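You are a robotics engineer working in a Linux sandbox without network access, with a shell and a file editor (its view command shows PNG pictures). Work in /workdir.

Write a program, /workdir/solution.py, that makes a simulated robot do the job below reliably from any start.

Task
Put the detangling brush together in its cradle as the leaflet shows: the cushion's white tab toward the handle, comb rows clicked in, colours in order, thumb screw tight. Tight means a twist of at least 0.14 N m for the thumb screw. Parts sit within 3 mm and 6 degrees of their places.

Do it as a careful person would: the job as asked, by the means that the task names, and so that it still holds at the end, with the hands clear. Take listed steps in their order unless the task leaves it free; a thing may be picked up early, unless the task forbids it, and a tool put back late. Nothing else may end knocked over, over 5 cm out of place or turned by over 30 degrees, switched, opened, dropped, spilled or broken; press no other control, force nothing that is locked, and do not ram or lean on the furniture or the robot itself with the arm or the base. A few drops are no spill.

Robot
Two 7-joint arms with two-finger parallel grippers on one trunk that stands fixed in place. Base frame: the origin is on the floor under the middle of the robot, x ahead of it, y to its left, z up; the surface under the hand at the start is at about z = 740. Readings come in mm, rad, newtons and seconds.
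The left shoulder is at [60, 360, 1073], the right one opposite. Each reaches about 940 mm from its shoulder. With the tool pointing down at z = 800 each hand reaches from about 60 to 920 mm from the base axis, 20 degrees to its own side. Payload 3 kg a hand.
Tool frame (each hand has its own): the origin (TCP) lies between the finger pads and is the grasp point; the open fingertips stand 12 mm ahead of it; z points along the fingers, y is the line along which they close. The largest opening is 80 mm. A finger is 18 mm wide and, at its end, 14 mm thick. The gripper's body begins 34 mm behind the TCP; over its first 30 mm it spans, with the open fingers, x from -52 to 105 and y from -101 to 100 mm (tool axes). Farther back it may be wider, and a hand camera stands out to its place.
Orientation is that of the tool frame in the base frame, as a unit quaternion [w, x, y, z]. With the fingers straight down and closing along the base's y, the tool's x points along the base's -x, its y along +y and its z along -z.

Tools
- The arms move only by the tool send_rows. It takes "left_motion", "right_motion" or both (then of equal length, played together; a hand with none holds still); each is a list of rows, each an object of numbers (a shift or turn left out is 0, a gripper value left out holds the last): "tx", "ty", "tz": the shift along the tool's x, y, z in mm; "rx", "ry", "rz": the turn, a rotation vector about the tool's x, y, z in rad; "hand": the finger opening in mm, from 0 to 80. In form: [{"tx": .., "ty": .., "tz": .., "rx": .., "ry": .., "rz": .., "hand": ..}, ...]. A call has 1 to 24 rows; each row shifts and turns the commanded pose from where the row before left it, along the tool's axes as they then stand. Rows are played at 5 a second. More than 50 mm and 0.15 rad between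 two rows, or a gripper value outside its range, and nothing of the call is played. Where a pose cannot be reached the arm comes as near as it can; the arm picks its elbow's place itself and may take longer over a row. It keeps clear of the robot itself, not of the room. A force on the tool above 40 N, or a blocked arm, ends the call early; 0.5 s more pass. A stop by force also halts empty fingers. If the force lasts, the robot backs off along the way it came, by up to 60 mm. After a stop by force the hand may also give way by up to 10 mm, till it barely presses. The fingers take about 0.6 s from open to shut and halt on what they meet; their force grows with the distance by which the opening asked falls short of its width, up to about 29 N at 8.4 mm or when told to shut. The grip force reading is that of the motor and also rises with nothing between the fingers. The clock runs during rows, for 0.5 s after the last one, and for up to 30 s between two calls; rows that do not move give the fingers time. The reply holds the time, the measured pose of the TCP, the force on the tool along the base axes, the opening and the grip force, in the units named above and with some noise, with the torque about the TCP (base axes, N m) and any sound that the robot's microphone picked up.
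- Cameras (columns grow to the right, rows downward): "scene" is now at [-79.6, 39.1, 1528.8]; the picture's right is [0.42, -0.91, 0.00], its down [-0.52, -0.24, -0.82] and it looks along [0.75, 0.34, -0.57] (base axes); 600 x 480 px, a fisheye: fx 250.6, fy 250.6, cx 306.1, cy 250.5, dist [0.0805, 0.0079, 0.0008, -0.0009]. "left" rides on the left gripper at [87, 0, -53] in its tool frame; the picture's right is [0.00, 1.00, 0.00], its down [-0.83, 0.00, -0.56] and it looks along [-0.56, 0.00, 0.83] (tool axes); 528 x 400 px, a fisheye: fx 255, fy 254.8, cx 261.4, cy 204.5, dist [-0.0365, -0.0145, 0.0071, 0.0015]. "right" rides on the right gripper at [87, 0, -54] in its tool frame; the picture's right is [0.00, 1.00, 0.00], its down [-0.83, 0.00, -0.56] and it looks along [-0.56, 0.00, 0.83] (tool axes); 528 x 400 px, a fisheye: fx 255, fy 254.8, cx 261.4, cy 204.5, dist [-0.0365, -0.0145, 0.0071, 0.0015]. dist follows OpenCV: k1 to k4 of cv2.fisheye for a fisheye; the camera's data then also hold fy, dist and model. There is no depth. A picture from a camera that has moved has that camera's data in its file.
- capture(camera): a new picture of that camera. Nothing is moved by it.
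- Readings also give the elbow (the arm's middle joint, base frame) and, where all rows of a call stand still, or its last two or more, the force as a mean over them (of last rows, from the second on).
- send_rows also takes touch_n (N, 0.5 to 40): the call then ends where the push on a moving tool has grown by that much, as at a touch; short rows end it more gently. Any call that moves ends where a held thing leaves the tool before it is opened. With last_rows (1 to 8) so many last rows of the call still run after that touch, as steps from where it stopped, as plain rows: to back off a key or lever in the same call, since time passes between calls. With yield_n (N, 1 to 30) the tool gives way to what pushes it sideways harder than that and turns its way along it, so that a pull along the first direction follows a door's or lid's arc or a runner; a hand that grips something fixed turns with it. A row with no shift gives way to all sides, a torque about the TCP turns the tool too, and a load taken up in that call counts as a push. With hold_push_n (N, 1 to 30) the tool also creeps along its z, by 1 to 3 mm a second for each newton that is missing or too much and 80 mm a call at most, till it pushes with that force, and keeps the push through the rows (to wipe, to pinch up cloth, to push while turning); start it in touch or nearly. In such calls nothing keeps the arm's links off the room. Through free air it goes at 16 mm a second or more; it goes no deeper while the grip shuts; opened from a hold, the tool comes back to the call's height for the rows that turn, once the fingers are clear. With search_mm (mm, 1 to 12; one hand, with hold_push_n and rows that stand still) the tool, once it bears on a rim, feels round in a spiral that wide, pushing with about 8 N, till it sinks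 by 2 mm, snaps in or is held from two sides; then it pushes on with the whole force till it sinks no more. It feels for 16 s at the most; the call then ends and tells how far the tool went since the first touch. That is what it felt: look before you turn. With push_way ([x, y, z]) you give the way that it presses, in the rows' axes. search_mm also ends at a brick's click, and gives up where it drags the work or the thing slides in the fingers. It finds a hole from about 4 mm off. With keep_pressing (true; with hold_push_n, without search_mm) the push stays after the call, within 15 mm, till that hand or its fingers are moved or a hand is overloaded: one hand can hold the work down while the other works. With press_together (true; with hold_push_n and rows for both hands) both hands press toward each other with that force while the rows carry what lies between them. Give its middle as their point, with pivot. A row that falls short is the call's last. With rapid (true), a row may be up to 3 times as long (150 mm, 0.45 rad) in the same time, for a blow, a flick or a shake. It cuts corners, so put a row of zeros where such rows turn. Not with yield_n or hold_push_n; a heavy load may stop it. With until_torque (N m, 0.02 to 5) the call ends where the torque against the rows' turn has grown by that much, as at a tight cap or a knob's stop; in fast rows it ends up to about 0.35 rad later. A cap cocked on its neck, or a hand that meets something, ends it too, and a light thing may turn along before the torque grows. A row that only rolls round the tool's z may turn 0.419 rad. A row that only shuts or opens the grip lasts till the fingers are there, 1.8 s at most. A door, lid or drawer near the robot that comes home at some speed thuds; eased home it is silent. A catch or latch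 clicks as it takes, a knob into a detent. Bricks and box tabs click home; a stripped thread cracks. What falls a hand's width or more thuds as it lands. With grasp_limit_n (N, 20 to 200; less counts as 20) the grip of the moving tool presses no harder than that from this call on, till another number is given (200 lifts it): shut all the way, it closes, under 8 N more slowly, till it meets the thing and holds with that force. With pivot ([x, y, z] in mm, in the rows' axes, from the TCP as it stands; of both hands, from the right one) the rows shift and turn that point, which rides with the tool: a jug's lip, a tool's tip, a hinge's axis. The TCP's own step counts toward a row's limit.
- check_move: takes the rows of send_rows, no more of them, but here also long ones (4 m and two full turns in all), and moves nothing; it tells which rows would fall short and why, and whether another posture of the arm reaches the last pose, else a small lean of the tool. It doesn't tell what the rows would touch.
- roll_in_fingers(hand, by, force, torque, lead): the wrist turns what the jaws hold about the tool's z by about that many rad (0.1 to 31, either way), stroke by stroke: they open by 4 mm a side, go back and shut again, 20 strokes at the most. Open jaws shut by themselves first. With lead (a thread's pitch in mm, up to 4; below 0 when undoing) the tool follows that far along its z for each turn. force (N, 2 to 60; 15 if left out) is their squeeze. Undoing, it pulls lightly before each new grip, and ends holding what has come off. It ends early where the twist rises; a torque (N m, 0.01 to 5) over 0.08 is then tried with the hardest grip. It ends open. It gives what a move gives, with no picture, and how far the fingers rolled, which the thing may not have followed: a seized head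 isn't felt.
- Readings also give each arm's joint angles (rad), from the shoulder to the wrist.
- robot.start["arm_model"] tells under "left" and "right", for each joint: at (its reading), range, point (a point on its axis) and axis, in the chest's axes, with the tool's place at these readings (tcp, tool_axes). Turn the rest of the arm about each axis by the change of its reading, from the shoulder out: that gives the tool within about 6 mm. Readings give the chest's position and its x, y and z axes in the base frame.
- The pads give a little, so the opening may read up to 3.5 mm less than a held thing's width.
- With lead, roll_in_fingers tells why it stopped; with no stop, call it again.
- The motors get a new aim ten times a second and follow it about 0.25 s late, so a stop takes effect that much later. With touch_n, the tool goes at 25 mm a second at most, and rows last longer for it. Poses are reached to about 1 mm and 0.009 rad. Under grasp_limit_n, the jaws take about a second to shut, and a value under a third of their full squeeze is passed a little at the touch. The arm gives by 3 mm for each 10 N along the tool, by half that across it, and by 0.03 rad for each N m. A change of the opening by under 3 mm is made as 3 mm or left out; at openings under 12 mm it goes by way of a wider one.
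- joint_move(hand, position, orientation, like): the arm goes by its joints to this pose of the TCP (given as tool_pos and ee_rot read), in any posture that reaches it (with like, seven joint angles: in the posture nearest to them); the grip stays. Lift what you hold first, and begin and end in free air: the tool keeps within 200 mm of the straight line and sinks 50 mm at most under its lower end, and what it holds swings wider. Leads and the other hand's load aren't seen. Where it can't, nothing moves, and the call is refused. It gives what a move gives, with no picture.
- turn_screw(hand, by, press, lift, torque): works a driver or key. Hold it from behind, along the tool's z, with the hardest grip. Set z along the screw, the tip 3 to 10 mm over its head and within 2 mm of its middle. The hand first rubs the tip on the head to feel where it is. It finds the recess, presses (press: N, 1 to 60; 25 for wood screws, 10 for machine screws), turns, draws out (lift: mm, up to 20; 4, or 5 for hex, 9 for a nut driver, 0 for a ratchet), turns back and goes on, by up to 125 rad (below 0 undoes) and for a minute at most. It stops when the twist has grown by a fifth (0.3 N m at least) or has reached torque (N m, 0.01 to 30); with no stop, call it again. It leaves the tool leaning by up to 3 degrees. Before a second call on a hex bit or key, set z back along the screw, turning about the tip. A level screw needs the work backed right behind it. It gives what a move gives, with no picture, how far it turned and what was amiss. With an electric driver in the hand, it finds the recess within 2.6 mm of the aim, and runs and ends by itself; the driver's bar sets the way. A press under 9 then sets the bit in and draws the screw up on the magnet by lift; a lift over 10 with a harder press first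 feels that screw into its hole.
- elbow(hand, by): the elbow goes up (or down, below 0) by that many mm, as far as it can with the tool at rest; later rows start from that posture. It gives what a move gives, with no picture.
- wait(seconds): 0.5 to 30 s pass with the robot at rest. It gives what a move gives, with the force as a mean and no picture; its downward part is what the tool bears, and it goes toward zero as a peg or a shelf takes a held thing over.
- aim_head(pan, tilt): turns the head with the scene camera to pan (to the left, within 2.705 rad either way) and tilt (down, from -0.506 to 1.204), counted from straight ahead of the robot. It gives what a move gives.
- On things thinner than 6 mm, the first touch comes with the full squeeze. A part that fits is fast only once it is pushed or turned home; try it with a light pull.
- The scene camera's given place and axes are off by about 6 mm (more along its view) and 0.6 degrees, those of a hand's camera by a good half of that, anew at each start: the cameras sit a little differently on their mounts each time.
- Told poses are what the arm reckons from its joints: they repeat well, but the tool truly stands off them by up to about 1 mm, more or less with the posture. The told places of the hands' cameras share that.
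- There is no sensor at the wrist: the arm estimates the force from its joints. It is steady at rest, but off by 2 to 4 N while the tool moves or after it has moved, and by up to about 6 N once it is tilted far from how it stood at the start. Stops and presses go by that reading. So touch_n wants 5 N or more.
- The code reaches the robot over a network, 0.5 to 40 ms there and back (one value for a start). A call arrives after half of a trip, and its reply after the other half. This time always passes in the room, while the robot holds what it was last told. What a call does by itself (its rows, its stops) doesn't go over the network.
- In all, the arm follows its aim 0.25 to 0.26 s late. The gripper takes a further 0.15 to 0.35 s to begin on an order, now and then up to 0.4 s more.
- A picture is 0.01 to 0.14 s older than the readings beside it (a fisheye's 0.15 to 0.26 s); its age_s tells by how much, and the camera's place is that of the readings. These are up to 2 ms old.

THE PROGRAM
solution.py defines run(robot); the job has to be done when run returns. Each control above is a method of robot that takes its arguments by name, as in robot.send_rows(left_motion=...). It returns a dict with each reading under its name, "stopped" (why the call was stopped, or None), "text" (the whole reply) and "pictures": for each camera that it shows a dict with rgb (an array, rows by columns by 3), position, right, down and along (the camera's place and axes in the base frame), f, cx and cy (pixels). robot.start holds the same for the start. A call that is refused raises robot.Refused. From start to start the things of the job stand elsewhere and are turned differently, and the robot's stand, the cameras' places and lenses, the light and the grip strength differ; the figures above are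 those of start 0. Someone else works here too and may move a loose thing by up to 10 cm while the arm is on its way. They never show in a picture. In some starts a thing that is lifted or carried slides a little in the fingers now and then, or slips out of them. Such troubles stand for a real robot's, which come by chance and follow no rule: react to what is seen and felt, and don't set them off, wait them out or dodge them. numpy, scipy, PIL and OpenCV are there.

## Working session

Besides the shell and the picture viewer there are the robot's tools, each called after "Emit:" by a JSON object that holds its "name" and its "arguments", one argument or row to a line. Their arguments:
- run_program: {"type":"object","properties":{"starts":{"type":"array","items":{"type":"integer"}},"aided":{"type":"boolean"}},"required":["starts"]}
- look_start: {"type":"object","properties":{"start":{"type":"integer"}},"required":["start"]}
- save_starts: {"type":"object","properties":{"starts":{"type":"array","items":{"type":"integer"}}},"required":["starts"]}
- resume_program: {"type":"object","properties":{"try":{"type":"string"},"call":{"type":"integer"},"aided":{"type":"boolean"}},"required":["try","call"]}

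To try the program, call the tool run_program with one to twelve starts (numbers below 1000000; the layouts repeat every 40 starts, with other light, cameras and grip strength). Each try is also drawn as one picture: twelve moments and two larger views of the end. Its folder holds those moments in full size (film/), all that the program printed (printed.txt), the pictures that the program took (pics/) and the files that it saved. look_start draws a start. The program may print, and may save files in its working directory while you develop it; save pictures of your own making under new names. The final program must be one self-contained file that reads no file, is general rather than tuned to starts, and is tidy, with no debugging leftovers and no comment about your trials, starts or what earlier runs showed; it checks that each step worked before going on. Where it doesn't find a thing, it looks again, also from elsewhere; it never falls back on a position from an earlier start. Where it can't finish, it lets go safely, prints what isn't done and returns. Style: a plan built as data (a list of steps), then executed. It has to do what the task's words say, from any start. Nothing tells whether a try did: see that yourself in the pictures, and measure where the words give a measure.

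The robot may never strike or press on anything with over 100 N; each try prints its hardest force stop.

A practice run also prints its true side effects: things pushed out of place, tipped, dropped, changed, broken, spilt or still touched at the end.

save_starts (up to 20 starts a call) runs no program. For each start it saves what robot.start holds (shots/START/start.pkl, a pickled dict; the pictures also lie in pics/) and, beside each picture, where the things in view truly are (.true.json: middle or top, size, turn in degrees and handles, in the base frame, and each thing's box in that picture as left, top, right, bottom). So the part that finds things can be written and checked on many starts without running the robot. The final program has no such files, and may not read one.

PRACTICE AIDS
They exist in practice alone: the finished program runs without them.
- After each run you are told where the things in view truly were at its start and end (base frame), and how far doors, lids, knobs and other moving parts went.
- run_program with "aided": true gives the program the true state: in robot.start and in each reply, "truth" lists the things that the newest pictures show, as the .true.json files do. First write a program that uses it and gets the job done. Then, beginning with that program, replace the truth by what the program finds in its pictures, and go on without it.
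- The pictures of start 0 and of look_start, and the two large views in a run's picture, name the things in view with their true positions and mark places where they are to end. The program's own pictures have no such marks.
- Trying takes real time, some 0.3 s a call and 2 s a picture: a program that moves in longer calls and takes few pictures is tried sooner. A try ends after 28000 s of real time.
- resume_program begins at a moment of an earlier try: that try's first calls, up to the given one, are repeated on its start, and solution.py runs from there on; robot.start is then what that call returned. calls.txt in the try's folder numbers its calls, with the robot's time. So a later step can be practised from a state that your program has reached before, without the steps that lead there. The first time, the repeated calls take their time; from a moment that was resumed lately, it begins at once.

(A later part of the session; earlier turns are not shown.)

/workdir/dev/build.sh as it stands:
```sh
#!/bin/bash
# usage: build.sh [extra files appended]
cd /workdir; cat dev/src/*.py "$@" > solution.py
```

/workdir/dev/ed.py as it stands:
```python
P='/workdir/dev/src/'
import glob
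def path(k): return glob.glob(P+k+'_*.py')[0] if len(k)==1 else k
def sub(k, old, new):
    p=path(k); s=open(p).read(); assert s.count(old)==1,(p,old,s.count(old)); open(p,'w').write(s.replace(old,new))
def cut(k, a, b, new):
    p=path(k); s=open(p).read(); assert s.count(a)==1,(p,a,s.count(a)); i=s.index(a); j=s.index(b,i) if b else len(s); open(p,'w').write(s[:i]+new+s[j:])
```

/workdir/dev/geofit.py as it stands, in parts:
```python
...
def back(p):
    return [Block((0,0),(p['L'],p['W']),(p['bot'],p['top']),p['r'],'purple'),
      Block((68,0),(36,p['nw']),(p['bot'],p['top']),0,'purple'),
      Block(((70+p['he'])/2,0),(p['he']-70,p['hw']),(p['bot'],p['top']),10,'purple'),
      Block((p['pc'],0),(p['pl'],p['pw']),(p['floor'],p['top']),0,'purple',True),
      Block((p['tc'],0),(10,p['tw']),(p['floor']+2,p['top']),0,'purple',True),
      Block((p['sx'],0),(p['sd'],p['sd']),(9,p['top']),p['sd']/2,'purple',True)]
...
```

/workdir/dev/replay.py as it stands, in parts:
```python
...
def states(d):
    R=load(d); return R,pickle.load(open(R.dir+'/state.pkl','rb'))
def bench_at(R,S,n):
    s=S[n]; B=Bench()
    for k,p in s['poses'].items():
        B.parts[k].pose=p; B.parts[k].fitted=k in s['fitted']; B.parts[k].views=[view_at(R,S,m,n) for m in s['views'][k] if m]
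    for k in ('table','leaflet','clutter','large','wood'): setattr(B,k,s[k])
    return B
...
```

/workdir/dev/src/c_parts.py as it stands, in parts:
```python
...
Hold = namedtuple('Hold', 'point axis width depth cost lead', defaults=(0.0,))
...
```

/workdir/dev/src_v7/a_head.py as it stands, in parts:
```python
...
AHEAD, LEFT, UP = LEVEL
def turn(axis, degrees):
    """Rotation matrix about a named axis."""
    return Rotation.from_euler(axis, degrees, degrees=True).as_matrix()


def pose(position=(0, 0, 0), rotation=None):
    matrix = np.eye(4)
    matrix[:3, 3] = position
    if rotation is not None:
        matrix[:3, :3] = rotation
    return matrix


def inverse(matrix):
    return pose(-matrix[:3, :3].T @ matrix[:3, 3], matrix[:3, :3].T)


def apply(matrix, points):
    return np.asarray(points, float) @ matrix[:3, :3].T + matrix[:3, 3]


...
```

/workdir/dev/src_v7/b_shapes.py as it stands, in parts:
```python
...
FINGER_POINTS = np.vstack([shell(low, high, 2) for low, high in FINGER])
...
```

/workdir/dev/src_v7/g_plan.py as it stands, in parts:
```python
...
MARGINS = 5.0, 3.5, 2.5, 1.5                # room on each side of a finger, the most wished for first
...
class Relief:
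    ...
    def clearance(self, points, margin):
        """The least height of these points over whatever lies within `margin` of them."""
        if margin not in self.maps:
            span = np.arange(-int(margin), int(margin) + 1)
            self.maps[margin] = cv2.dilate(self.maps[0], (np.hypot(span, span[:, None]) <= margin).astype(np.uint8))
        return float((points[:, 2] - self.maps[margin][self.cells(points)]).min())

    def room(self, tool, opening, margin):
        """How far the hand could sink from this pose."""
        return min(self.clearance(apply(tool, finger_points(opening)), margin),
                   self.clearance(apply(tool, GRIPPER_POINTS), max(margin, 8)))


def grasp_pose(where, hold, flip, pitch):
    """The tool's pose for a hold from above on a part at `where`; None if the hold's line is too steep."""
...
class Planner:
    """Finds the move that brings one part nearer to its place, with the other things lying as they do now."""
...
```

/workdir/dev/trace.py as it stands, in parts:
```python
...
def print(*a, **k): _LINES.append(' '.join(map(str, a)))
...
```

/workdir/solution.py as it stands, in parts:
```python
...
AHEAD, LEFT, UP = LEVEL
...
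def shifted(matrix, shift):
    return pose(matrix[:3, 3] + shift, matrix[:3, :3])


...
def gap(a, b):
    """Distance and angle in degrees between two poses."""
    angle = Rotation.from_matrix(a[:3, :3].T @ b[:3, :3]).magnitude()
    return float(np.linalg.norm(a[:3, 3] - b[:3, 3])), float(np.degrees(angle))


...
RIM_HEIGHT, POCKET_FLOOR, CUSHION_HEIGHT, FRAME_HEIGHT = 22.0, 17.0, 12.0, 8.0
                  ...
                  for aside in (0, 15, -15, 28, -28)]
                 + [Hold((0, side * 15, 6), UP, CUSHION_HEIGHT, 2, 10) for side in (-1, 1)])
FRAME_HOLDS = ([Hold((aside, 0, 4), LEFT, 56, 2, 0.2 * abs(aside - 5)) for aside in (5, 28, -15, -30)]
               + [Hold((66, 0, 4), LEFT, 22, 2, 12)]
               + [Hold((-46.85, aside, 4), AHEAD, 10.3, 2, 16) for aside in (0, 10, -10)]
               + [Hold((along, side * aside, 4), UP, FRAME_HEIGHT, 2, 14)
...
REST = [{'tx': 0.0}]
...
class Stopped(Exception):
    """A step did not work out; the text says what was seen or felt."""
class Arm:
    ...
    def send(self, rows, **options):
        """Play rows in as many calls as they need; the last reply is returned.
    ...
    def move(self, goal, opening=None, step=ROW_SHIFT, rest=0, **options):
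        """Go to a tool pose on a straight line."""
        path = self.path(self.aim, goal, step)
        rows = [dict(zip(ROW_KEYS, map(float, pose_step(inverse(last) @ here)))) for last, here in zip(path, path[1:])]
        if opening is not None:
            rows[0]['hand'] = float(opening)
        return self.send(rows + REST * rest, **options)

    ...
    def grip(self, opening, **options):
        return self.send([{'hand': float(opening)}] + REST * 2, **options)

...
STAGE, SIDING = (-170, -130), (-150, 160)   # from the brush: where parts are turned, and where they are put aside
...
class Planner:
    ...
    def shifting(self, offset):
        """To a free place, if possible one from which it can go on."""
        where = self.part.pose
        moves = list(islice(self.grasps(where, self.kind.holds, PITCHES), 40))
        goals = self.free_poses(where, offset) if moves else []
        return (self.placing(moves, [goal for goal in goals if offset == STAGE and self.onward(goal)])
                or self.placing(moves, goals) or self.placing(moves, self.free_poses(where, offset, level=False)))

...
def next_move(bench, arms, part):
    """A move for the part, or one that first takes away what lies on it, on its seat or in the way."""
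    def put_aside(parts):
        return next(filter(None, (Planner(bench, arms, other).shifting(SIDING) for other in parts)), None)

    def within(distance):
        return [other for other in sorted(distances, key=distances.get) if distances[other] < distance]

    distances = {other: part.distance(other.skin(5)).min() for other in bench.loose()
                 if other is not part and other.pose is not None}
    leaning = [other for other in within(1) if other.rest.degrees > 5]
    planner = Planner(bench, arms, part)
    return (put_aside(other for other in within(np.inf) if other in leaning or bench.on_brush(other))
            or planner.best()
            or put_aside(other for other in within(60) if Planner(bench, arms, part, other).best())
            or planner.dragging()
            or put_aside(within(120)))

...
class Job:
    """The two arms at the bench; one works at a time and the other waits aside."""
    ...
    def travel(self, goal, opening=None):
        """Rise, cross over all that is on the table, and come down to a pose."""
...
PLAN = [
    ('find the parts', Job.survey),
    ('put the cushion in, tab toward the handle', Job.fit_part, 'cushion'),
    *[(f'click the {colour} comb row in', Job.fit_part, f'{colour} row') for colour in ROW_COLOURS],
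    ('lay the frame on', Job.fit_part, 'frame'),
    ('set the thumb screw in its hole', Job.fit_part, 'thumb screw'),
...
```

```bash
cd /workdir && cat dev/lib.py | head -50; cat dev/plantest.py; cat dev/src/b_shapes.py | sed -n 1,200p
```

```text
"""dev helpers: loads the source parts into one namespace"""
import glob,pickle,json,sys,os
import numpy as np, cv2
ROOT=os.path.dirname(os.path.abspath(__file__))
for f in sorted(glob.glob(ROOT+'/src/*.py')):
    exec(compile(open(f).read(),f,'exec'),globals())
def tool_of(read,h):
    q=read[h+'_ee_rot']; return pose(read[h+'_tool_pos'],Rotation.from_quat([q[1],q[2],q[3],q[0]]).as_matrix())
def view_of(e,mount):
    return View(e['pic'],tool_of(e['read'],e['cam']),e['read'][e['cam']+'_opening'],mount)
def overlay(view,things,others=(),sc=4,pad=15,crop=None,size=None,found=False):
    pts=[]
    for t in things:
        P,N,F,W=match_edges(view,t,[o for o in (*things,*others) if o is not t],1.5)
        if len(P): pts.append(np.column_stack([view.project(apply(t.pose,P)),F,W]))
    pts=np.vstack(pts) if pts else np.array([[264,200,264,200,0.]])
    if crop is None:
        lo=np.maximum(pts[:,:2].min(0)-pad,0).astype(int); hi=np.minimum(pts[:,:2].max(0)+pad,[527,399]).astype(int)
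    else: lo,hi=np.array(crop[:2]),np.array(crop[2:])
    if size: sc=min(size[0]/(hi-lo)[0],size[1]/(hi-lo)[1])
    im=np.clip(view.rgb[lo[1]:hi[1],lo[0]:hi[0],::-1],0,255).astype(np.uint8)
    im=cv2.resize(im,None,fx=sc,fy=sc,interpolation=cv2.INTER_CUBIC)
    for u,v,fu,fv,w in pts:
        ok=w>0.08 and np.hypot(u-fu,v-fv)<1
        cv2.circle(im,(int(((u-lo[0]+.5)*sc-.5)*8),int(((v-lo[1]+.5)*sc-.5)*8)),10,(0,255,0) if ok else (255,255,0) if w<=0.08 else (0,0,255),-1,cv2.LINE_AA,3)
    if size:
        o=np.zeros((size[1],size[0],3),np.uint8); im=im[:size[1],:size[0]]; o[:im.shape[0],:im.shape[1]]=im; im=o
    return im
def sheet(ims,cols,path='pics/m.png',labels=None):
    ims=[i.copy() for i in ims]
    if labels:
        for i,l in zip(ims,labels): cv2.putText(i,str(l),(3,14),0,0.45,(0,0,0),3); cv2.putText(i,str(l),(3,14),0,0.45,(255,255,255),1)
    while len(ims)%cols: ims.append(ims[0]*0)
    cv2.imwrite(path,np.vstack([np.hstack(ims[i:i+cols]) for i in range(0,len(ims),cols)]))
import sys,time; sys.path.insert(0,'dev')
import numpy as np; np.set_printoptions(suppress=True)
from lib import *
class FA(Arm):
    def __init__(s,name):
        s.name=name; s.side=1 if name=='left' else -1; s.shoulder=np.array([60,360*s.side,1073.])
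ORDER=['cushion']+[c+' row' for c in ROW_COLOURS]+['frame','thumb screw']
for s in sys.argv[1:]:
    e=pickle.load(open(f'data/{s}.est','rb')); B=Bench(); arms=[FA('right'),FA('left')]
    for n,p in e['poses'].items(): B.parts[n].pose=p
    B.leaflet,B.clutter,B.large,B.wood=e['leaflet'],e['clutter'],e['large'],e['wood']
    out=[];t0=time.time()
    for n in ORDER:
        p=B.parts[n]
        if p.pose is None: out.append(n+' LOST'); continue
        seq=[]
        for k in range(7):
            m=next_move(B,arms,p)
            if m is None: seq.append('NONE'); p.pose=B.home(p); p.fitted=True; break
            tool=m.part.pose@m.grasp; lean=np.degrees(np.linalg.norm(yaw_and_lean(tool[:3,:3])[1]))
            d=(apply(m.goal,m.part.shape.box.mean(0))-B.back.pose[:3,3])[:2].round().astype(int)
            seq.append(m.purpose[0]+m.arm.name[0].upper()+('' if m.part is p else f'[{m.part.name}]')+(f'(m{m.margin})' if m.margin<5 else '')+(f'(l{lean:.0f})' if 3<lean<45 else '')+(f'(w{m.width})' if m.width!=m.part.kind.hold.width else '')+(str(d) if m.purpose=='shift' and tuple(d)!=STAGE else ''))
            if m.purpose=='fit': p.pose=m.goal; p.fitted=True; break
            m.part.pose=laid_flat(m.part.kind,m.goal,B.table)
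        out.append(n[:3]+':'+' '.join(seq))
    print(s,' | '.join(out),f't{time.time()-t0:.0f}',flush=True)

# ---------------------------------------------------------------- shapes

class Block:
    """A prism along z whose section is a rounded rectangle; `cut` makes it a hollow."""

    def __init__(self, centre, size, heights, radius=0.0, tone=None, cut=False, taper=1.0):
        self.centre = np.array(centre, float)
        self.half = np.array(size, float) / 2
        self.low, self.high = heights
        self.radius, self.tone, self.cut, self.taper = radius, tone, cut, taper

    def scale(self, z):
        return 1 + (self.taper - 1) * np.clip((z - self.low) / (self.high - self.low), 0, 1)

    def distance(self, points):
        """Signed distance of points from the block, below zero inside."""
        scale = self.scale(points[..., 2]) if self.taper != 1 else 1.0
        radius = self.radius * scale
        x = np.abs(points[..., 0] - self.centre[0]) - self.half[0] * scale + radius
        y = np.abs(points[..., 1] - self.centre[1]) - self.half[1] * scale + radius
        side = np.hypot(np.maximum(x, 0), np.maximum(y, 0)) + np.minimum(np.maximum(x, y), 0) - radius
        ends = np.maximum(self.low - points[..., 2], points[..., 2] - self.high)
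        return np.hypot(np.maximum(side, 0), np.maximum(ends, 0)) + np.minimum(np.maximum(side, ends), 0)

    def outline(self, spacing):
        """Points round the section, from its middle, and their outward normals."""
        core = self.half - self.radius
        points, normals = [], []
        for quarter, (sx, sy) in enumerate([(1, 1), (-1, 1), (-1, -1), (1, -1)]):
            corner = core * (sx, sy)
            count = max(3, round(self.radius * 1.57 / spacing)) if self.radius else 0
            for angle in (quarter + (np.arange(count) + 0.5) / max(count, 1)) * np.pi / 2:
                normals.append((np.cos(angle), np.sin(angle)))
                points.append(corner + self.radius * np.array(normals[-1]))
            following = core * (-sy, sx)
            count = round(np.linalg.norm(following - corner) / spacing)
            angle = (quarter + 1) * np.pi / 2
            for share in (np.arange(count) + 0.5) / max(count, 1):
                normals.append((np.cos(angle), np.sin(angle)))
                points.append(corner + share * (following - corner) + self.radius * np.array(normals[-1]))
        return np.array(points), np.array(normals)

    def place(self, section, z):
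        """3D points from section points and heights."""
        z = np.broadcast_to(z, len(section)).astype(float)
        return np.column_stack([self.centre + section * self.scale(z)[:, None], z])

    def levels(self, spacing):
        count = max(2, round((self.high - self.low) / spacing))
        return self.low + (np.arange(count) + 0.5) / count * (self.high - self.low)

    def creases(self, spacing):
        """Points on the block's sharp edges with the normals of the two faces that meet there."""
        section, normals = self.outline(spacing)
        normals = np.column_stack([normals, np.zeros(len(normals))])
        found = [(self.place(section, z), normals, np.tile(UP * way, (len(section), 1)))
                 for z, way in ((self.low, -1), (self.high, 1))]
        if not self.radius:
            z = self.levels(spacing)
            for sx in (-1, 1):
                for sy in (-1, 1):
                    found.append((self.place(np.tile(self.half * (sx, sy), (len(z), 1)), z),
                                  np.tile([sx, 0.0, 0.0], (len(z), 1)), np.tile([0.0, sy, 0.0], (len(z), 1))))
        return [np.concatenate(column) for column in zip(*found)]

    def flanks(self, eye, spacing):
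        """Points where the line of sight from `eye` grazes the rounded sides, with their normals."""
        sight = eye[:2] - self.centre
        reach = np.linalg.norm(sight)
        if reach < 2 * self.half.max():
            return np.zeros((0, 3)), np.zeros((0, 3))
        z = self.levels(spacing)
        points, normals = [], []
        for way in (-1, 1):
            across = way * np.array([-sight[1], sight[0]]) / reach
            corner = np.sign(across) * (self.half - self.radius)
            toward = sight - corner
            angle = np.arctan2(toward[1], toward[0]) + way * np.arccos(self.radius / np.linalg.norm(toward))
            normal = np.array([np.cos(angle), np.sin(angle)])
            points.append(self.place(np.tile(corner + self.radius * normal, (len(z), 1)), z))
            normals.append(np.tile([*normal, 0.0], (len(z), 1)))
        return np.concatenate(points), np.concatenate(normals)


class Shape:
    """Blocks added and cut in order, with the sharp edges that a camera can see on them."""

    def __init__(self, blocks, spacing=2.0):
        self.blocks, self.spacing, self.tone = blocks, spacing, blocks[0].tone
        self.solids = [block for block in blocks if not block.cut]
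        self.corners = [np.vstack([block.place(section, z) for z in (block.low, block.high)])
                        for block in self.solids for section in [self.hull(block)]]
        self.box = np.array([np.vstack(self.corners).min(0), np.vstack(self.corners).max(0)])
        columns = []
        for index, block in enumerate(blocks):
            points, first, second = block.creases(spacing)
            quadrants = np.stack([self.distance(points + 0.2 * (a * first + b * second)) < 0
                                  for a, b in ((-1, -1), (1, -1), (-1, 1), (1, 1))], 1)
            convex = quadrants.sum(1) == 1
            signs = np.array([(1, 1), (-1, 1), (1, -1), (-1, -1)])[quadrants.argmax(1)]
            columns.append((points[convex], (first * signs[:, :1])[convex],
                            (second * signs[:, 1:])[convex], np.full(convex.sum(), index)))
        self.points, self.first, self.second, self.owner = [np.concatenate(c) for c in zip(*columns)]

    @staticmethod
    def hull(block):
        if block.radius:
            angles = np.radians(np.arange(11.25, 360, 22.5))
            ring = np.column_stack([np.cos(angles), np.sin(angles)])
            return np.sign(ring) * (block.half - block.radius) + block.radius * ring
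        return block.half * [(1, 1), (-1, 1), (-1, -1), (1, -1)]

    def distance(self, points):
        result = np.full(points.shape[:-1], 1e3)
        for block in self.blocks:
            own = block.distance(points)
            result = np.maximum(result, -own) if block.cut else np.minimum(result, own)
        return result

    @cached_property
    def skin(self):
        """Points all over the surface, about half the spacing apart, and the tone of each."""
        grain = self.spacing / 2
        axes = [np.linspace(low + 0.05, high - 0.05, int((high - low) / grain) + 2) for low, high in self.box.T]
        points = np.stack(np.meshgrid(*axes), -1).reshape(-1, 3)
        points = points[np.abs(self.distance(points) + grain / 2) < grain / 2]
        slope = np.column_stack([self.distance(points + step) - self.distance(points - step) for step in 0.02 * LEVEL])
        points = points - unit(slope) * (self.distance(points)[:, None] + 0.05)
        nearest = np.argmin([block.distance(points) for block in self.solids], axis=0)
        return points, np.array([block.tone for block in self.solids])[nearest]

    @cached_property
    def body(self):
        """The points of the surface that have the main tone."""
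        points, tones = self.skin
        return points[tones == self.tone]

    def blocks_rays(self, starts, ways, near=0.6, far=140.0):
        """Which rays run into the shape between `near` and `far`."""
        with np.errstate(divide='ignore', invalid='ignore'):
            cuts = (self.box[:, None, :] - starts) / ways
        travel = np.maximum(np.nanmax(cuts.min(0), 1), near)
        leave = np.minimum(np.nanmin(cuts.max(0), 1), far)
        hit = np.zeros(len(starts), bool)
        active = np.flatnonzero(travel < leave)
        while len(active):
            free = self.distance(starts[active] + travel[active, None] * ways[active])
            hit[active[free < -0.02]] = True
            travel[active] += np.maximum(free, 0.7)
            active = active[~hit[active] & (travel[active] < leave[active])]
        return hit

    def visible_edges(self, eye):
        """Edge points seen from `eye`: points, tangents, outward ways, block numbers, and which are outline."""
        sight = unit(eye - self.points)
        facing = np.stack([(normals * sight).sum(1) for normals in (self.first, self.second)], 1)
        keep = facing.max(1) > 0.05
        columns = [(self.points[keep], np.cross(self.first, self.second)[keep],
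                    (self.first + self.second)[keep], self.owner[keep], facing.min(1)[keep] < 0)]
        for index, block in enumerate(self.blocks):
            if block.radius and not block.cut:
                points, normals = block.flanks(eye, self.spacing)
                columns.append((points, np.tile(UP, (len(points), 1)), normals,
                                np.full(len(points), index), np.ones(len(points), bool)))
        points, tangents, outward, owner, rim = [np.concatenate(c) for c in zip(*columns)]
        sight = unit(eye - points)
        across = unit(np.cross(sight, tangents))
        across *= np.where((across * outward).sum(1) < 0, -1, 1)[:, None]
        seen = ~self.blocks_rays(points + 0.15 * unit(outward), sight)
        seen &= np.abs((sight * tangents).sum(1)) < 0.95
        points, tangents, across, owner, rim, sight = (
            column[seen] for column in (points, tangents, across, owner, rim, sight))
        rim[rim] = ~self.blocks_rays(points[rim] + 0.8 * across[rim], -sight[rim], near=-20.0)
        return points, tangents, across, owner, rim


def resting(shape, rotation, place):
    """The pose of a shape that is turned so and lies with its middle over a place on a surface."""
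    lowest = (np.vstack(shape.corners) @ rotation[2]).min()
    return pose([*(place[:2] - (rotation @ shape.box.mean(0))[:2]), place[2] - lowest], rotation)


def shell(low, high, spacing):
    """Points on the faces of a box."""
    axes = [np.linspace(a, b, int(np.ceil((b - a) / spacing)) + 1) for a, b in zip(low, high)]
    points = np.stack(np.meshgrid(*axes), -1).reshape(-1, 3)
    return points[((points == low) | (points == high)).any(1)]


# The gripper as boxes in the tool frame: one shut finger, and the body with its camera and the wrist.
FINGER = [((-9, 0, -8), (9, 14, 12)), ((-10, 0, -18), (10, 20, -8)), ((-10.5, 2, -40), (10.5, 28, -18))]
GRIPPER = [((-32, -102, -100), (32, 102, -34)), ((-52, -50, -110), (0, 50, -45)), ((0, -50, -110), (75, 50, -35)),
           ((75, -50, -110), (93, 50, -47)), ((93, -50, -110), (105, 50, -57)), ((-60, -60, -230), (60, 60, -110))]
FINGER_POINTS = np.vstack([shell(low, high, 2) for low, high in FINGER])
GRIPPER_POINTS = np.vstack([shell(low, high, 8) for low, high in GRIPPER])


def finger_points(opening):
    return np.vstack([(FINGER_POINTS + LEFT * opening / 2) * (1, side, 1) for side in (-1, 1)])
```

```bash
cd /workdir && cat > dev/lean1.py <<'EOF'
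from replay import *
class FA(Arm):
    def __init__(s,name):
        s.name=name; s.side=1 if name=='left' else -1; s.shoulder=np.array([60,360*s.side,1073.])
arms=[FA('right'),FA('left')]
for d,n0 in (('037_start149',107),('037_start152',110)):
    R,S=states(d); n=min(m for m in S if m>=n0); B=bench_at(R,S,n); p=B.parts['cushion']
    loc=inverse(B.back.pose)@p.pose; print(d,n,loc.round(2))
    P=Planner(B,arms,p); s=np.sign(p.pose[2,1])
    for roll in (0,10,16,22,28,34):
      for h,depth in ((8.5,0),(6,0),(6,1.5),(6,3),(6,5)):
        hold=Hold((0,s*1,h),turn('x',-s*roll)@LEFT,44,depth,0)
        t=grasp_pose(p.pose,hold,1,0)
        if t is None: continue
        fp=[apply(t,(FINGER_POINTS+LEFT*(44+3)/2)*(1,side,1)) for side in (-1,1)]
        print(roll,h,depth,[round(P.relief.clearance(f,1.5),1) for f in fp],[round(P.relief.room(t,44+2*m,m),1) for m in MARGINS])
EOF
./py dev/lean1.py
```

```text
037_start149 114 [[  1.    -0.01   0.     9.44]
 [  0.01   0.76  -0.64 -36.9 ]
 [  0.     0.64   0.76  14.2 ]
 [  0.     0.     0.     1.  ]]
0 8.5 0 [-3.0, 13.5] [-9.7, -9.7, -9.7, -9.7]
0 6 0 [-4.9, 12.8] [-11.6, -11.6, -11.6, -11.6]
0 6 1.5 [-6.1, 13.2] [-12.7, -12.7, -12.7, -12.7]
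0 6 3 [-7.2, 13.5] [-13.9, -13.9, -13.9, -13.9]
0 6 5 [-8.8, 12.8] [-15.4, -15.4, -15.4, -15.4]
10 8.5 0 [2.3, 13.1] [0.5, 1.3, 1.8, 2.3]
10 6 0 [0.4, 13.3] [-1.4, -0.6, -0.1, 0.4]
10 6 1.5 [-0.9, 12.0] [-2.7, -1.9, -1.4, -0.9]
10 6 3 [-2.2, 10.7] [-4.0, -3.2, -2.7, -2.2]
10 6 5 [-3.9, 8.9] [-5.7, -4.9, -4.4, -3.9]
16 8.5 0 [5.8, 12.8] [4.3, 5.0, 5.4, 5.8]
16 6 0 [3.9, 11.1] [2.4, 3.1, 3.5, 3.9]
16 6 1.5 [2.5, 9.7] [1.1, 1.7, 2.1, 2.5]
16 6 3 [1.1, 8.3] [-0.3, 0.3, 0.7, 1.1]
16 6 5 [-0.7, 6.5] [-2.1, -1.5, -1.1, -0.7]
22 8.5 0 [9.4, 10.7] [8.3, 8.8, 9.1, 9.4]
22 6 0 [7.5, 8.8] [6.4, 6.9, 7.2, 7.5]
22 6 1.5 [6.1, 7.3] [5.0, 5.5, 5.8, 6.1]
22 6 3 [4.7, 5.9] [3.6, 4.1, 4.4, 4.7]
22 6 5 [2.8, 4.0] [1.7, 2.2, 2.5, 2.8]
28 8.5 0 [13.2, 8.3] [9.0, 8.7, 8.5, 8.3]
28 6 0 [11.3, 6.4] [7.1, 6.8, 6.6, 6.4]
28 6 1.5 [9.9, 4.9] [5.7, 5.3, 5.1, 4.9]
28 6 3 [8.4, 3.5] [4.2, 3.9, 3.7, 3.5]
28 6 5 [6.4, 1.5] [2.2, 1.9, 1.7, 1.5]
34 8.5 0 [17.1, 5.9] [6.2, 6.1, 6.0, 5.9]
34 6 0 [15.2, 4.0] [4.3, 4.2, 4.1, 4.0]
34 6 1.5 [13.7, 2.5] [2.8, 2.7, 2.6, 2.5]
34 6 3 [12.2, 1.0] [1.3, 1.2, 1.1, 1.0]
34 6 5 [10.2, -1.0] [-0.6, -0.8, -0.9, -1.0]
037_start152 112 [[  1.     0.    -0.01 -15.98]
 [ -0.     0.77  -0.64 -39.4 ]
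 [  0.     0.64   0.77  13.82]
 [  0.     0.     0.     1.  ]]
0 8.5 0 [-3.4, 13.1] [-9.9, -9.9, -9.9, -9.9]
0 6 0 [-5.3, 11.2] [-11.8, -11.8, -11.8, -11.8]
0 6 1.5 [-6.5, 10.1] [-12.9, -12.9, -12.9, -12.9]
0 6 3 [-7.6, 8.9] [-14.1, -14.1, -14.1, -14.1]
0 6 5 [-9.1, 8.5] [-15.6, -15.6, -15.6, -15.6]
10 8.5 0 [1.9, 9.8] [0.2, 0.9, 1.4, 1.9]
10 6 0 [0.0, 9.0] [-1.7, -1.0, -0.5, 0.0]
10 6 1.5 [-1.3, 7.7] [-3.0, -2.3, -1.8, -1.3]
10 6 3 [-2.6, 8.2] [-4.3, -3.6, -3.1, -2.6]
10 6 5 [-4.3, 8.2] [-6.0, -5.3, -4.8, -4.3]
16 8.5 0 [5.4, 7.6] [4.0, 4.6, 5.0, 5.4]
16 6 0 [3.5, 8.7] [2.1, 2.7, 3.1, 3.5]
16 6 1.5 [2.2, 7.3] [0.7, 1.3, 1.7, 2.2]
16 6 3 [0.8, 7.7] [-0.6, -0.0, 0.4, 0.8]
16 6 5 [-1.0, 6.1] [-2.5, -1.9, -1.4, -1.0]
22 8.5 0 [9.1, 6.4] [6.4, 7.1, 6.8, 6.4]
22 6 0 [7.2, 8.3] [6.1, 6.6, 6.9, 7.2]
22 6 1.5 [5.8, 6.9] [4.7, 5.1, 5.5, 5.8]
22 6 3 [4.3, 5.5] [3.2, 3.7, 4.0, 4.3]
22 6 5 [2.4, 3.6] [1.3, 1.8, 2.1, 2.4]
28 8.5 0 [12.9, 6.0] [4.8, 6.4, 6.2, 6.0]
28 6 0 [11.0, 6.0] [6.7, 6.4, 6.2, 6.0]
28 6 1.5 [9.5, 4.5] [5.2, 4.9, 4.7, 4.5]
28 6 3 [8.0, 3.0] [3.7, 3.4, 3.2, 3.0]
28 6 5 [6.1, 1.1] [1.8, 1.5, 1.3, 1.1]
34 8.5 0 [16.8, 5.5] [2.0, 5.7, 5.6, 5.5]
34 6 0 [14.9, 3.5] [3.9, 3.7, 3.6, 3.5]
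34 6 1.5 [13.4, 2.0] [2.4, 2.2, 2.1, 2.0]
34 6 3 [11.9, 0.6] [0.9, 0.8, 0.7, 0.6]
34 6 5 [9.9, -1.4] [-1.1, -1.2, -1.3, -1.4]
```

```bash
cd /workdir && cp -r dev/src dev/src_v8 && cat > /tmp/e.py <<'EOF'
from ed import sub
sub('c', """                 + [Hold((0, side * 15, 6), UP, CUSHION_HEIGHT, 2, 10) for side in (-1, 1)])
""", """                 + [Hold((0, side * 15, 6), UP, CUSHION_HEIGHT, 2, 10) for side in (-1, 1)]
                 + [Hold((aside, side, 6), turn('x', -side * roll) @ LEFT, 43, depth, 15 + 0.3 * abs(aside))
                    for roll, depth in ((16, 2.5), (22, 5)) for side in (-1, 1) for aside in (0, 25, -25)])
""")
sub('g', """    def put_aside(parts):
        return next(filter(None, (Planner(bench, arms, other).shifting(SIDING) for other in parts)), None)
""", """    def put_aside(parts, least_way=0.0):
        moves = filter(None, (Planner(bench, arms, other).shifting(SIDING) for other in parts))
        return next((move for move in moves if gap(move.origin, move.goal)[0] >= least_way), None)
""")
sub('g', """            or put_aside(within(120)))""", """            or put_aside(within(120), 100.0))""")
EOF
./py /tmp/e.py && cat > dev/stress2.py <<'EOF'

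# ======== dev stress: drop the cushion round the brush again and again ========
_rng = None; _count = [0]
_insert = Job.insert
def _insert2(j):
    global _rng
    if _rng is None: _rng = np.random.default_rng(int(abs(j.robot.start['right_tool_pos'][0] * 977 + j.arms[0].mount[0] * 1e4)))
    if _count[0] < 4:
        _count[0] += 1
        off = np.array([_rng.uniform(-48, -18) if _rng.random() < 0.7 else _rng.uniform(0, 45), _rng.uniform(-40, 45), 0])
        tool = shifted(j.held.goal @ j.held.grasp, off + UP * _rng.uniform(25, 45))
        tool[:3, :3] = turn('z', _rng.normal(0, 15)) @ tool[:3, :3]
        j.travel(tool)
        j.arm.grip(j.held.width + 10); j.arm.send(REST * 3); j.arm.move(shifted(j.arm.aim, UP * 20)); j.arm.grip(0)
        raise Stopped(f'DROPPED at {off.round()}')
    _insert(j); print('-> tight')
Job.insert = _insert2
PLAN[2:-1] = []
ATTEMPTS = 11
EOF
cat > dev/lean2.py <<'EOF'
from replay import *
class FA(Arm):
    def __init__(s,name):
        s.name=name; s.side=1 if name=='left' else -1; s.shoulder=np.array([60,360*s.side,1073.])
arms=[FA('right'),FA('left')]
for a in sys.argv[1:]:
    d,n0=a.split(':'); R,S=states(d); n=min(m for m in S if m>=int(n0)); B=bench_at(R,S,n); p=B.parts['cushion']
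    print(d,n,(inverse(B.back.pose)@p.pose)[:3].round(2))
    m=next_move(B,arms,p); print(m and (m.purpose,m.part.name,m.width,m.margin,m.goal[:3,3].round(1)))
EOF
./py dev/lean2.py 037_start149:107 037_start152:110; dev/build.sh dev/trace.py dev/stress2.py; python3 -m py_compile solution.py
```

```text
037_start149 114 [[  1.    -0.01   0.     9.44]
 [  0.01   0.76  -0.64 -36.9 ]
 [  0.     0.64   0.76  14.2 ]]
('shift', 'cushion', 43, 5.0, array([ 425.5, -160.1,  754.4]))
037_start152 112 [[  1.     0.    -0.01 -15.98]
 [ -0.     0.77  -0.64 -39.4 ]
 [  0.     0.64   0.77  13.82]]
('shift', 'cushion', 43, 5.0, array([ 476. , -259.2,  755.1]))
```

Emit:
{"name": "run_program", "arguments": {
  "starts": [149,152,156,157,158,159,160,161],
  "aided": true
}}

```text
start 149: the program ran to its end; ended at 456 s after 256 calls; force stops 0; side effects: none; picture: runs/038_start149/film.png
truly, at the start (base frame, mm): brush cushion middle [477.0, 108.0, 746.0], turned -146.0 degrees; brush frame middle [645.0, 96.0, 744.0], turned 6.0 degrees; red comb row middle [543.0, -236.0, 744.0], turned 23.0 degrees; orange comb row middle [698.0, -244.0, 744.0], turned -165.0 degrees; yellow comb row middle [782.0, -274.0, 744.0], turned 43.0 degrees; green comb row middle [772.0, 138.0, 744.0], turned -62.0 degrees; blue comb row middle [785.0, 29.0, 744.0], turned -7.0 degrees; thumb screw middle [586.0, -321.0, 751.0], turned 33.0 degrees; thumb nut middle [566.0, -372.0, 747.0], turned -90.0 degrees; thumb nut middle [626.0, -372.0, 747.0], turned -90.0 degrees; hair towel middle [701.0, 339.0, 761.0], its own corners [[778.0, 415.0, 743.0], [710.0, 358.0, 743.0], [563.0, 393.0, 778.0], [666.0, 217.0, 746.0]], 28% lying open; mill stand middle [631.0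, -502.0, 810.0], turned -90.0 degrees; crank middle [723.0, -363.0, 759.0], turned -5.0 degrees; brush back middle [591.0, -88.0, 755.0], turned -90.0 degrees; bridge bar middle [746.0, -502.0, 745.0], turned -87.0 degrees; leaflet middle [933.0, -32.0, 873.0], turned -90.0 degrees
truly, at the end (base frame, mm): brush cushion middle [592.0, -34.0, 763.0], turned -90.0 degrees; brush frame middle [645.0, 96.0, 744.0], turned 6.0 degrees; red comb row middle [543.0, -236.0, 744.0], turned 23.0 degrees; orange comb row middle [698.0, -244.0, 744.0], turned -165.0 degrees; yellow comb row middle [782.0, -274.0, 744.0], turned 43.0 degrees; green comb row middle [772.0, 138.0, 744.0], turned -62.0 degrees; blue comb row middle [785.0, 29.0, 744.0], turned -7.0 degrees; thumb screw middle [586.0, -321.0, 751.0], turned 33.0 degrees; thumb nut middle [566.0, -372.0, 747.0], turned -90.0 degrees; mill stand middle [631.0, -502.0, 810.0], turned -90.0 degrees; thumb nut middle [626.0, -372.0, 747.0], turned -90.0 degrees; coarse sieve middle [566.0, -652.0, 753.0], turned -90.0 degrees
TIGHT 6 troubles

start 152: the program ran to its end; ended at 569 s after 292 calls; force stops 0; side effects: none; picture: runs/038_start152/film.png
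truly, at the start (base frame, mm): brush cushion middle [666.0, 62.0, 746.0], turned 172.0 degrees; brush frame middle [806.0, 5.0, 744.0], turned 105.0 degrees; red comb row middle [722.0, -411.0, 744.0], turned -94.0 degrees; orange comb row middle [709.0, -224.0, 744.0], turned -23.0 degrees; yellow comb row middle [556.0, -33.0, 744.0], turned -156.0 degrees; green comb row middle [646.0, -43.0, 747.0], turned 106.0 degrees; blue comb row middle [798.0, -106.0, 747.0], turned 0.0 degrees; thumb screw middle [776.0, -335.0, 751.0], turned -61.0 degrees; thumb nut middle [616.0, -472.0, 747.0], turned -90.0 degrees; thumb nut middle [676.0, -472.0, 747.0], turned -90.0 degrees; brush back middle [641.0, -188.0, 755.0], turned -90.0 degrees; crank middle [773.0, -463.0, 759.0], turned -5.0 degrees; mill stand middle [681.0, -602.0, 810.0], turned -90.0 degrees; hair towel middle [752.0, 239.0, 761.0], its own corners [[828.0, 315.0, 743.0], [760.0, 258.0, 743.0], [613.0, 293.0, 778.0], [716.0, 117.0, 746.0]], 28% lying open; bridge bar middle [796.0, -602.0, 745.0], turned -87.0 degrees
truly, at the end (base frame, mm): brush cushion middle [642.0, -135.0, 763.0], turned -90.0 degrees; brush frame middle [806.0, 5.0, 744.0], turned 105.0 degrees; red comb row middle [722.0, -411.0, 744.0], turned -94.0 degrees; orange comb row middle [709.0, -224.0, 744.0], turned -23.0 degrees; yellow comb row middle [530.0, -17.0, 744.0], turned -178.0 degrees; green comb row middle [633.0, -31.0, 744.0], turned 80.0 degrees; blue comb row middle [798.0, -106.0, 747.0], turned 0.0 degrees; thumb screw middle [776.0, -335.0, 751.0], turned -61.0 degrees; thumb nut middle [616.0, -472.0, 747.0], turned -90.0 degrees; thumb nut middle [676.0, -472.0, 747.0], turned -90.0 degrees
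TIGHT 5 troubles

start 156: the program ran to its end; ended at 583 s after 324 calls; force stops 0; side effects: none; picture: runs/038_start156/film.png
truly, at the start (base frame, mm): brush cushion middle [440.0, 215.0, 746.0], turned -86.0 degrees; brush frame middle [729.0, 225.0, 744.0], turned 0.0 degrees; red comb row middle [708.0, 160.0, 744.0], turned 83.0 degrees; orange comb row middle [573.0, 225.0, 744.0], turned 173.0 degrees; yellow comb row middle [790.0, -160.0, 744.0], turned -166.0 degrees; green comb row middle [634.0, 227.0, 744.0], turned -132.0 degrees; blue comb row middle [778.0, 111.0, 744.0], turned -73.0 degrees; thumb screw middle [693.0, 26.0, 755.0], turned 71.0 degrees; thumb nut middle [626.0, -272.0, 747.0], turned -90.0 degrees; crank middle [723.0, -263.0, 759.0], turned -5.0 degrees; thumb nut middle [566.0, -272.0, 747.0], turned -90.0 degrees; hair towel middle [701.0, 439.0, 761.0], its own corners [[778.0, 515.0, 743.0], [710.0, 458.0, 743.0], [563.0, 493.0, 778.0], [666.0, 317.0, 746.0]], 28% lying open; brush back middle [591.0, 12.0, 755.0], turned -90.0 degrees; mill stand middle [631.0, -402.0, 810.0], turned -90.0 degrees; bridge bar middle [746.0, -402.0, 745.0], turned -87.0 degrees; leaflet middle [930.0, 69.0, 873.0], turned -89.0 degrees
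truly, at the end (base frame, mm): brush cushion middle [591.0, 66.0, 763.0], turned -90.0 degrees; brush frame middle [729.0, 225.0, 744.0], turned 0.0 degrees; red comb row middle [708.0, 160.0, 744.0], turned 83.0 degrees; orange comb row middle [573.0, 225.0, 744.0], turned 173.0 degrees; yellow comb row middle [790.0, -160.0, 744.0], turned -166.0 degrees; green comb row middle [634.0, 227.0, 744.0], turned -132.0 degrees; blue comb row middle [778.0, 111.0, 744.0], turned -73.0 degrees; thumb screw middle [693.0, 26.0, 755.0], turned 71.0 degrees; coarse sieve middle [566.0, -552.0, 753.0], turned -90.0 degrees; mill stand middle [631.0, -402.0, 810.0], turned -90.0 degrees; thumb nut middle [566.0, -272.0, 747.0], turned -90.0 degrees; fine sieve middle [656.0, -552.0, 753.0], turned -90.0 degrees; thumb nut middle [626.0, -272.0, 747.0], turned -90.0 degrees
TIGHT 6 troubles

start 157: the program ran to its end; ended at 765 s after 408 calls; force stops 1, the hardest at 40 N; side effects: none; picture: runs/038_start157/film.png
truly, at the start (base frame, mm): brush cushion middle [631.0, 69.0, 746.0], turned -52.0 degrees; brush frame middle [755.0, 77.0, 744.0], turned 122.0 degrees; red comb row middle [406.0, 78.0, 744.0], turned 135.0 degrees; orange comb row middle [782.0, -103.0, 744.0], turned 24.0 degrees; yellow comb row middle [725.0, -237.0, 744.0], turned -132.0 degrees; green comb row middle [644.0, -296.0, 744.0], turned 60.0 degrees; blue comb row middle [753.0, -312.0, 744.0], turned -155.0 degrees; thumb screw middle [747.0, -177.0, 751.0], turned 171.0 degrees; thumb nut middle [566.0, -422.0, 747.0], turned -90.0 degrees; brush back middle [591.0, -138.0, 755.0], turned -90.0 degrees; thumb nut middle [626.0, -422.0, 747.0], turned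 -90.0 degrees; crank middle [723.0, -414.0, 759.0], turned -5.0 degrees; mill stand middle [631.0, -552.0, 810.0], turned -90.0 degrees
truly, at the end (base frame, mm): brush cushion middle [591.0, -83.0, 763.0], turned -90.0 degrees; brush frame middle [381.0, -2.0, 744.0], turned -45.0 degrees; red comb row middle [406.0, 78.0, 744.0], turned 135.0 degrees; orange comb row middle [541.0, 100.0, 744.0], turned -60.0 degrees; yellow comb row middle [462.0, -2.0, 744.0], turned -90.0 degrees; green comb row middle [644.0, -296.0, 744.0], turned 60.0 degrees; blue comb row middle [753.0, -312.0, 744.0], turned -155.0 degrees; thumb screw middle [401.0, -82.0, 751.0], turned -180.0 degrees; thumb nut middle [566.0, -422.0, 747.0], turned -90.0 degrees; thumb nut middle [626.0, -422.0, 747.0], turned -90.0 degrees; mill stand middle [631.0, -552.0, 810.0], turned -90.0 degrees
TIGHT 7 troubles

start 158: the program ran to its end; ended at 479 s after 272 calls; force stops 0; side effects: none; picture: runs/038_start158/film.png
truly, at the start (base frame, mm): brush cushion middle [585.0, 131.0, 746.0], turned 130.0 degrees; brush frame middle [716.0, 155.0, 744.0], turned 1.0 degrees; red comb row middle [752.0, -130.0, 745.0], turned -15.0 degrees; orange comb row middle [588.0, -243.0, 744.0], turned 49.0 degrees; yellow comb row middle [770.0, 53.0, 744.0], turned -9.0 degrees; green comb row middle [463.0, 48.0, 744.0], turned -164.0 degrees; blue comb row middle [808.0, 120.0, 744.0], turned -10.0 degrees; thumb screw middle [763.0, -200.0, 751.0], turned 140.0 degrees; brush back middle [591.0, -88.0, 755.0], turned -90.0 degrees; hair towel middle [701.0, 339.0, 761.0], its own corners [[778.0, 415.0, 743.0], [710.0, 358.0, 743.0], [563.0, 393.0, 778.0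], [666.0, 217.0, 746.0]], 28% lying open; thumb nut middle [566.0, -372.0, 747.0], turned -90.0 degrees; thumb nut middle [626.0, -372.0, 747.0], turned -90.0 degrees; crank middle [723.0, -363.0, 759.0], turned -5.0 degrees
truly, at the end (base frame, mm): brush cushion middle [590.0, -34.0, 763.0], turned -90.0 degrees; brush frame middle [716.0, 155.0, 744.0], turned 1.0 degrees; red comb row middle [752.0, -130.0, 745.0], turned -15.0 degrees; orange comb row middle [588.0, -243.0, 744.0], turned 49.0 degrees; yellow comb row middle [770.0, 53.0, 744.0], turned -9.0 degrees; green comb row middle [463.0, 48.0, 744.0], turned -164.0 degrees; blue comb row middle [808.0, 120.0, 744.0], turned -10.0 degrees; thumb screw middle [763.0, -200.0, 751.0], turned 140.0 degrees; thumb nut middle [566.0, -372.0, 747.0], turned -90.0 degrees; mill stand middle [631.0, -502.0, 810.0], turned -90.0 degrees; thumb nut middle [626.0, -372.0, 747.0], turned -90.0 degrees; coarse sieve middle [566.0, -652.0, 753.0], turned -90.0 degrees
TIGHT 5 troubles

start 159: the program ran to its end; ended at 520 s after 270 calls; force stops 0; side effects: none; picture: runs/038_start159/film.png
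truly, at the start (base frame, mm): brush cushion middle [636.0, 184.0, 746.0], turned 88.0 degrees; brush frame middle [772.0, 143.0, 744.0], turned 5.0 degrees; red comb row middle [584.0, -9.0, 747.0], turned 162.0 degrees; orange comb row middle [830.0, -31.0, 744.0], turned 65.0 degrees; yellow comb row middle [778.0, 147.0, 744.0], turned 95.0 degrees; green comb row middle [438.0, 38.0, 744.0], turned -99.0 degrees; blue comb row middle [743.0, 220.0, 744.0], turned 35.0 degrees; thumb screw middle [814.0, -192.0, 751.0], turned -109.0 degrees; thumb nut middle [616.0, -322.0, 747.0], turned -90.0 degrees; thumb nut middle [676.0, -322.0, 747.0], turned -90.0 degrees; crank middle [773.0, -314.0, 759.0], turned -5.0 degrees; brush back middle [641.0, -38.0, 755.0], turned -90.0 degrees; mill stand middle [681.0, -452.0, 810.0], turned -90.0 degrees; bridge bar middle [796.0, -452.0, 745.0], turned -87.0 degrees; hair towel middle [752.0, 389.0, 761.0], its own corners [[828.0, 465.0, 743.0], [760.0, 408.0, 743.0], [613.0, 443.0, 778.0], [716.0, 266.0, 746.0]], 28% lying open
truly, at the end (base frame, mm): brush cushion middle [641.0, 16.0, 763.0], turned -90.0 degrees; brush frame middle [772.0, 143.0, 744.0], turned 5.0 degrees; red comb row middle [584.0, -9.0, 747.0], turned 162.0 degrees; orange comb row middle [830.0, -31.0, 744.0], turned 65.0 degrees; yellow comb row middle [778.0, 147.0, 744.0], turned 95.0 degrees; green comb row middle [438.0, 38.0, 744.0], turned -99.0 degrees; blue comb row middle [743.0, 220.0, 744.0], turned 35.0 degrees; thumb screw middle [814.0, -192.0, 751.0], turned -109.0 degrees; thumb nut middle [616.0, -322.0, 747.0], turned -90.0 degrees; coarse sieve middle [616.0, -602.0, 753.0], turned -90.0 degrees; mill stand middle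 [681.0, -452.0, 810.0], turned -90.0 degrees
TIGHT 5 troubles

start 160: the program ran to its end; ended at 519 s after 289 calls; force stops 0; side effects: none; picture: runs/038_start160/film.png
truly, at the start (base frame, mm): brush cushion middle [453.0, 118.0, 746.0], turned -83.0 degrees; brush frame middle [675.0, 88.0, 744.0], turned -16.0 degrees; red comb row middle [778.0, -87.0, 744.0], turned -62.0 degrees; orange comb row middle [764.0, 175.0, 744.0], turned -84.0 degrees; yellow comb row middle [664.0, 178.0, 744.0], turned 69.0 degrees; green comb row middle [755.0, -263.0, 744.0], turned -103.0 degrees; blue comb row middle [663.0, -33.0, 744.0], turned -61.0 degrees; thumb screw middle [767.0, -190.0, 751.0], turned -171.0 degrees; thumb nut middle [626.0, -372.0, 747.0], turned -90.0 degrees; thumb nut middle [566.0, -372.0, 747.0], turned -90.0 degrees; brush back middle [591.0, -88.0, 755.0], turned -90.0 degrees; crank middle [723.0, -363.0, 759.0], turned -5.0 degrees; hair towel middle [701.0, 339.0, 761.0], its own corners [[778.0, 415.0, 743.0], [710.0, 358.0, 743.0], [563.0, 393.0, 778.0], [666.0, 217.0, 746.0]], 28% lying open; mill stand middle [631.0, -502.0, 810.0], turned -90.0 degrees; bridge bar middle [746.0, -502.0, 745.0], turned -87.0 degrees; mini blender base middle [739.0, 547.0, 782.0], turned -90.0 degrees
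truly, at the end (base frame, mm): brush cushion middle [591.0, -34.0, 763.0], turned -90.0 degrees; brush frame middle [675.0, 88.0, 744.0], turned -16.0 degrees; red comb row middle [778.0, -87.0, 744.0], turned -62.0 degrees; orange comb row middle [764.0, 175.0, 744.0], turned -84.0 degrees; yellow comb row middle [664.0, 178.0, 744.0], turned 69.0 degrees; green comb row middle [755.0, -263.0, 744.0], turned -103.0 degrees; blue comb row middle [663.0, -33.0, 744.0], turned -61.0 degrees; thumb screw middle [767.0, -190.0, 751.0], turned -171.0 degrees; thumb nut middle [566.0, -372.0, 747.0], turned -90.0 degrees; mill stand middle [631.0, -502.0, 810.0], turned -90.0 degrees; thumb nut middle [626.0, -372.0, 747.0], turned -90.0 degrees; coarse sieve middle [566.0, -652.0, 753.0], turned -90.0 degrees
TIGHT 6 troubles

start 161: the program ran to its end; ended at 664 s after 375 calls; force stops 3, the hardest at 40 N; side effects: none; picture: runs/038_start161/film.png
truly, at the start (base frame, mm): brush cushion middle [576.0, -7.0, 746.0], turned -156.0 degrees; brush frame middle [798.0, 57.0, 744.0], turned 168.0 degrees; red comb row middle [721.0, -271.0, 745.0], turned -82.0 degrees; orange comb row middle [840.0, -385.0, 744.0], turned -100.0 degrees; yellow comb row middle [683.0, -11.0, 744.0], turned -141.0 degrees; green comb row middle [682.0, 65.0, 744.0], turned 122.0 degrees; blue comb row middle [604.0, -346.0, 744.0], turned -91.0 degrees; thumb screw middle [712.0, -118.0, 754.0], turned -157.0 degrees; thumb nut middle [616.0, -472.0, 747.0], turned -90.0 degrees; thumb nut middle [676.0, -472.0, 747.0], turned -90.0 degrees; hair towel middle [752.0, 239.0, 761.0], its own corners [[828.0, 315.0, 743.0], [760.0, 258.0, 743.0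], [613.0, 293.0, 778.0], [716.0, 116.0, 746.0]], 28% lying open; mill stand middle [681.0, -602.0, 810.0], turned -90.0 degrees; brush back middle [641.0, -188.0, 755.0], turned -90.0 degrees; crank middle [773.0, -464.0, 759.0], turned -5.0 degrees
truly, at the end (base frame, mm): brush cushion middle [642.0, -134.0, 763.0], turned -90.0 degrees; brush frame middle [798.0, 57.0, 744.0], turned 168.0 degrees; red comb row middle [721.0, -271.0, 745.0], turned -82.0 degrees; orange comb row middle [840.0, -385.0, 744.0], turned -100.0 degrees; yellow comb row middle [683.0, -11.0, 744.0], turned -141.0 degrees; green comb row middle [682.0, 65.0, 744.0], turned 122.0 degrees; blue comb row middle [604.0, -346.0, 744.0], turned -91.0 degrees; thumb screw middle [712.0, -118.0, 754.0], turned -157.0 degrees; thumb nut middle [616.0, -472.0, 747.0], turned -90.0 degrees; thumb nut middle [676.0, -472.0, 747.0], turned -90.0 degrees
TIGHT 10 troubles
```

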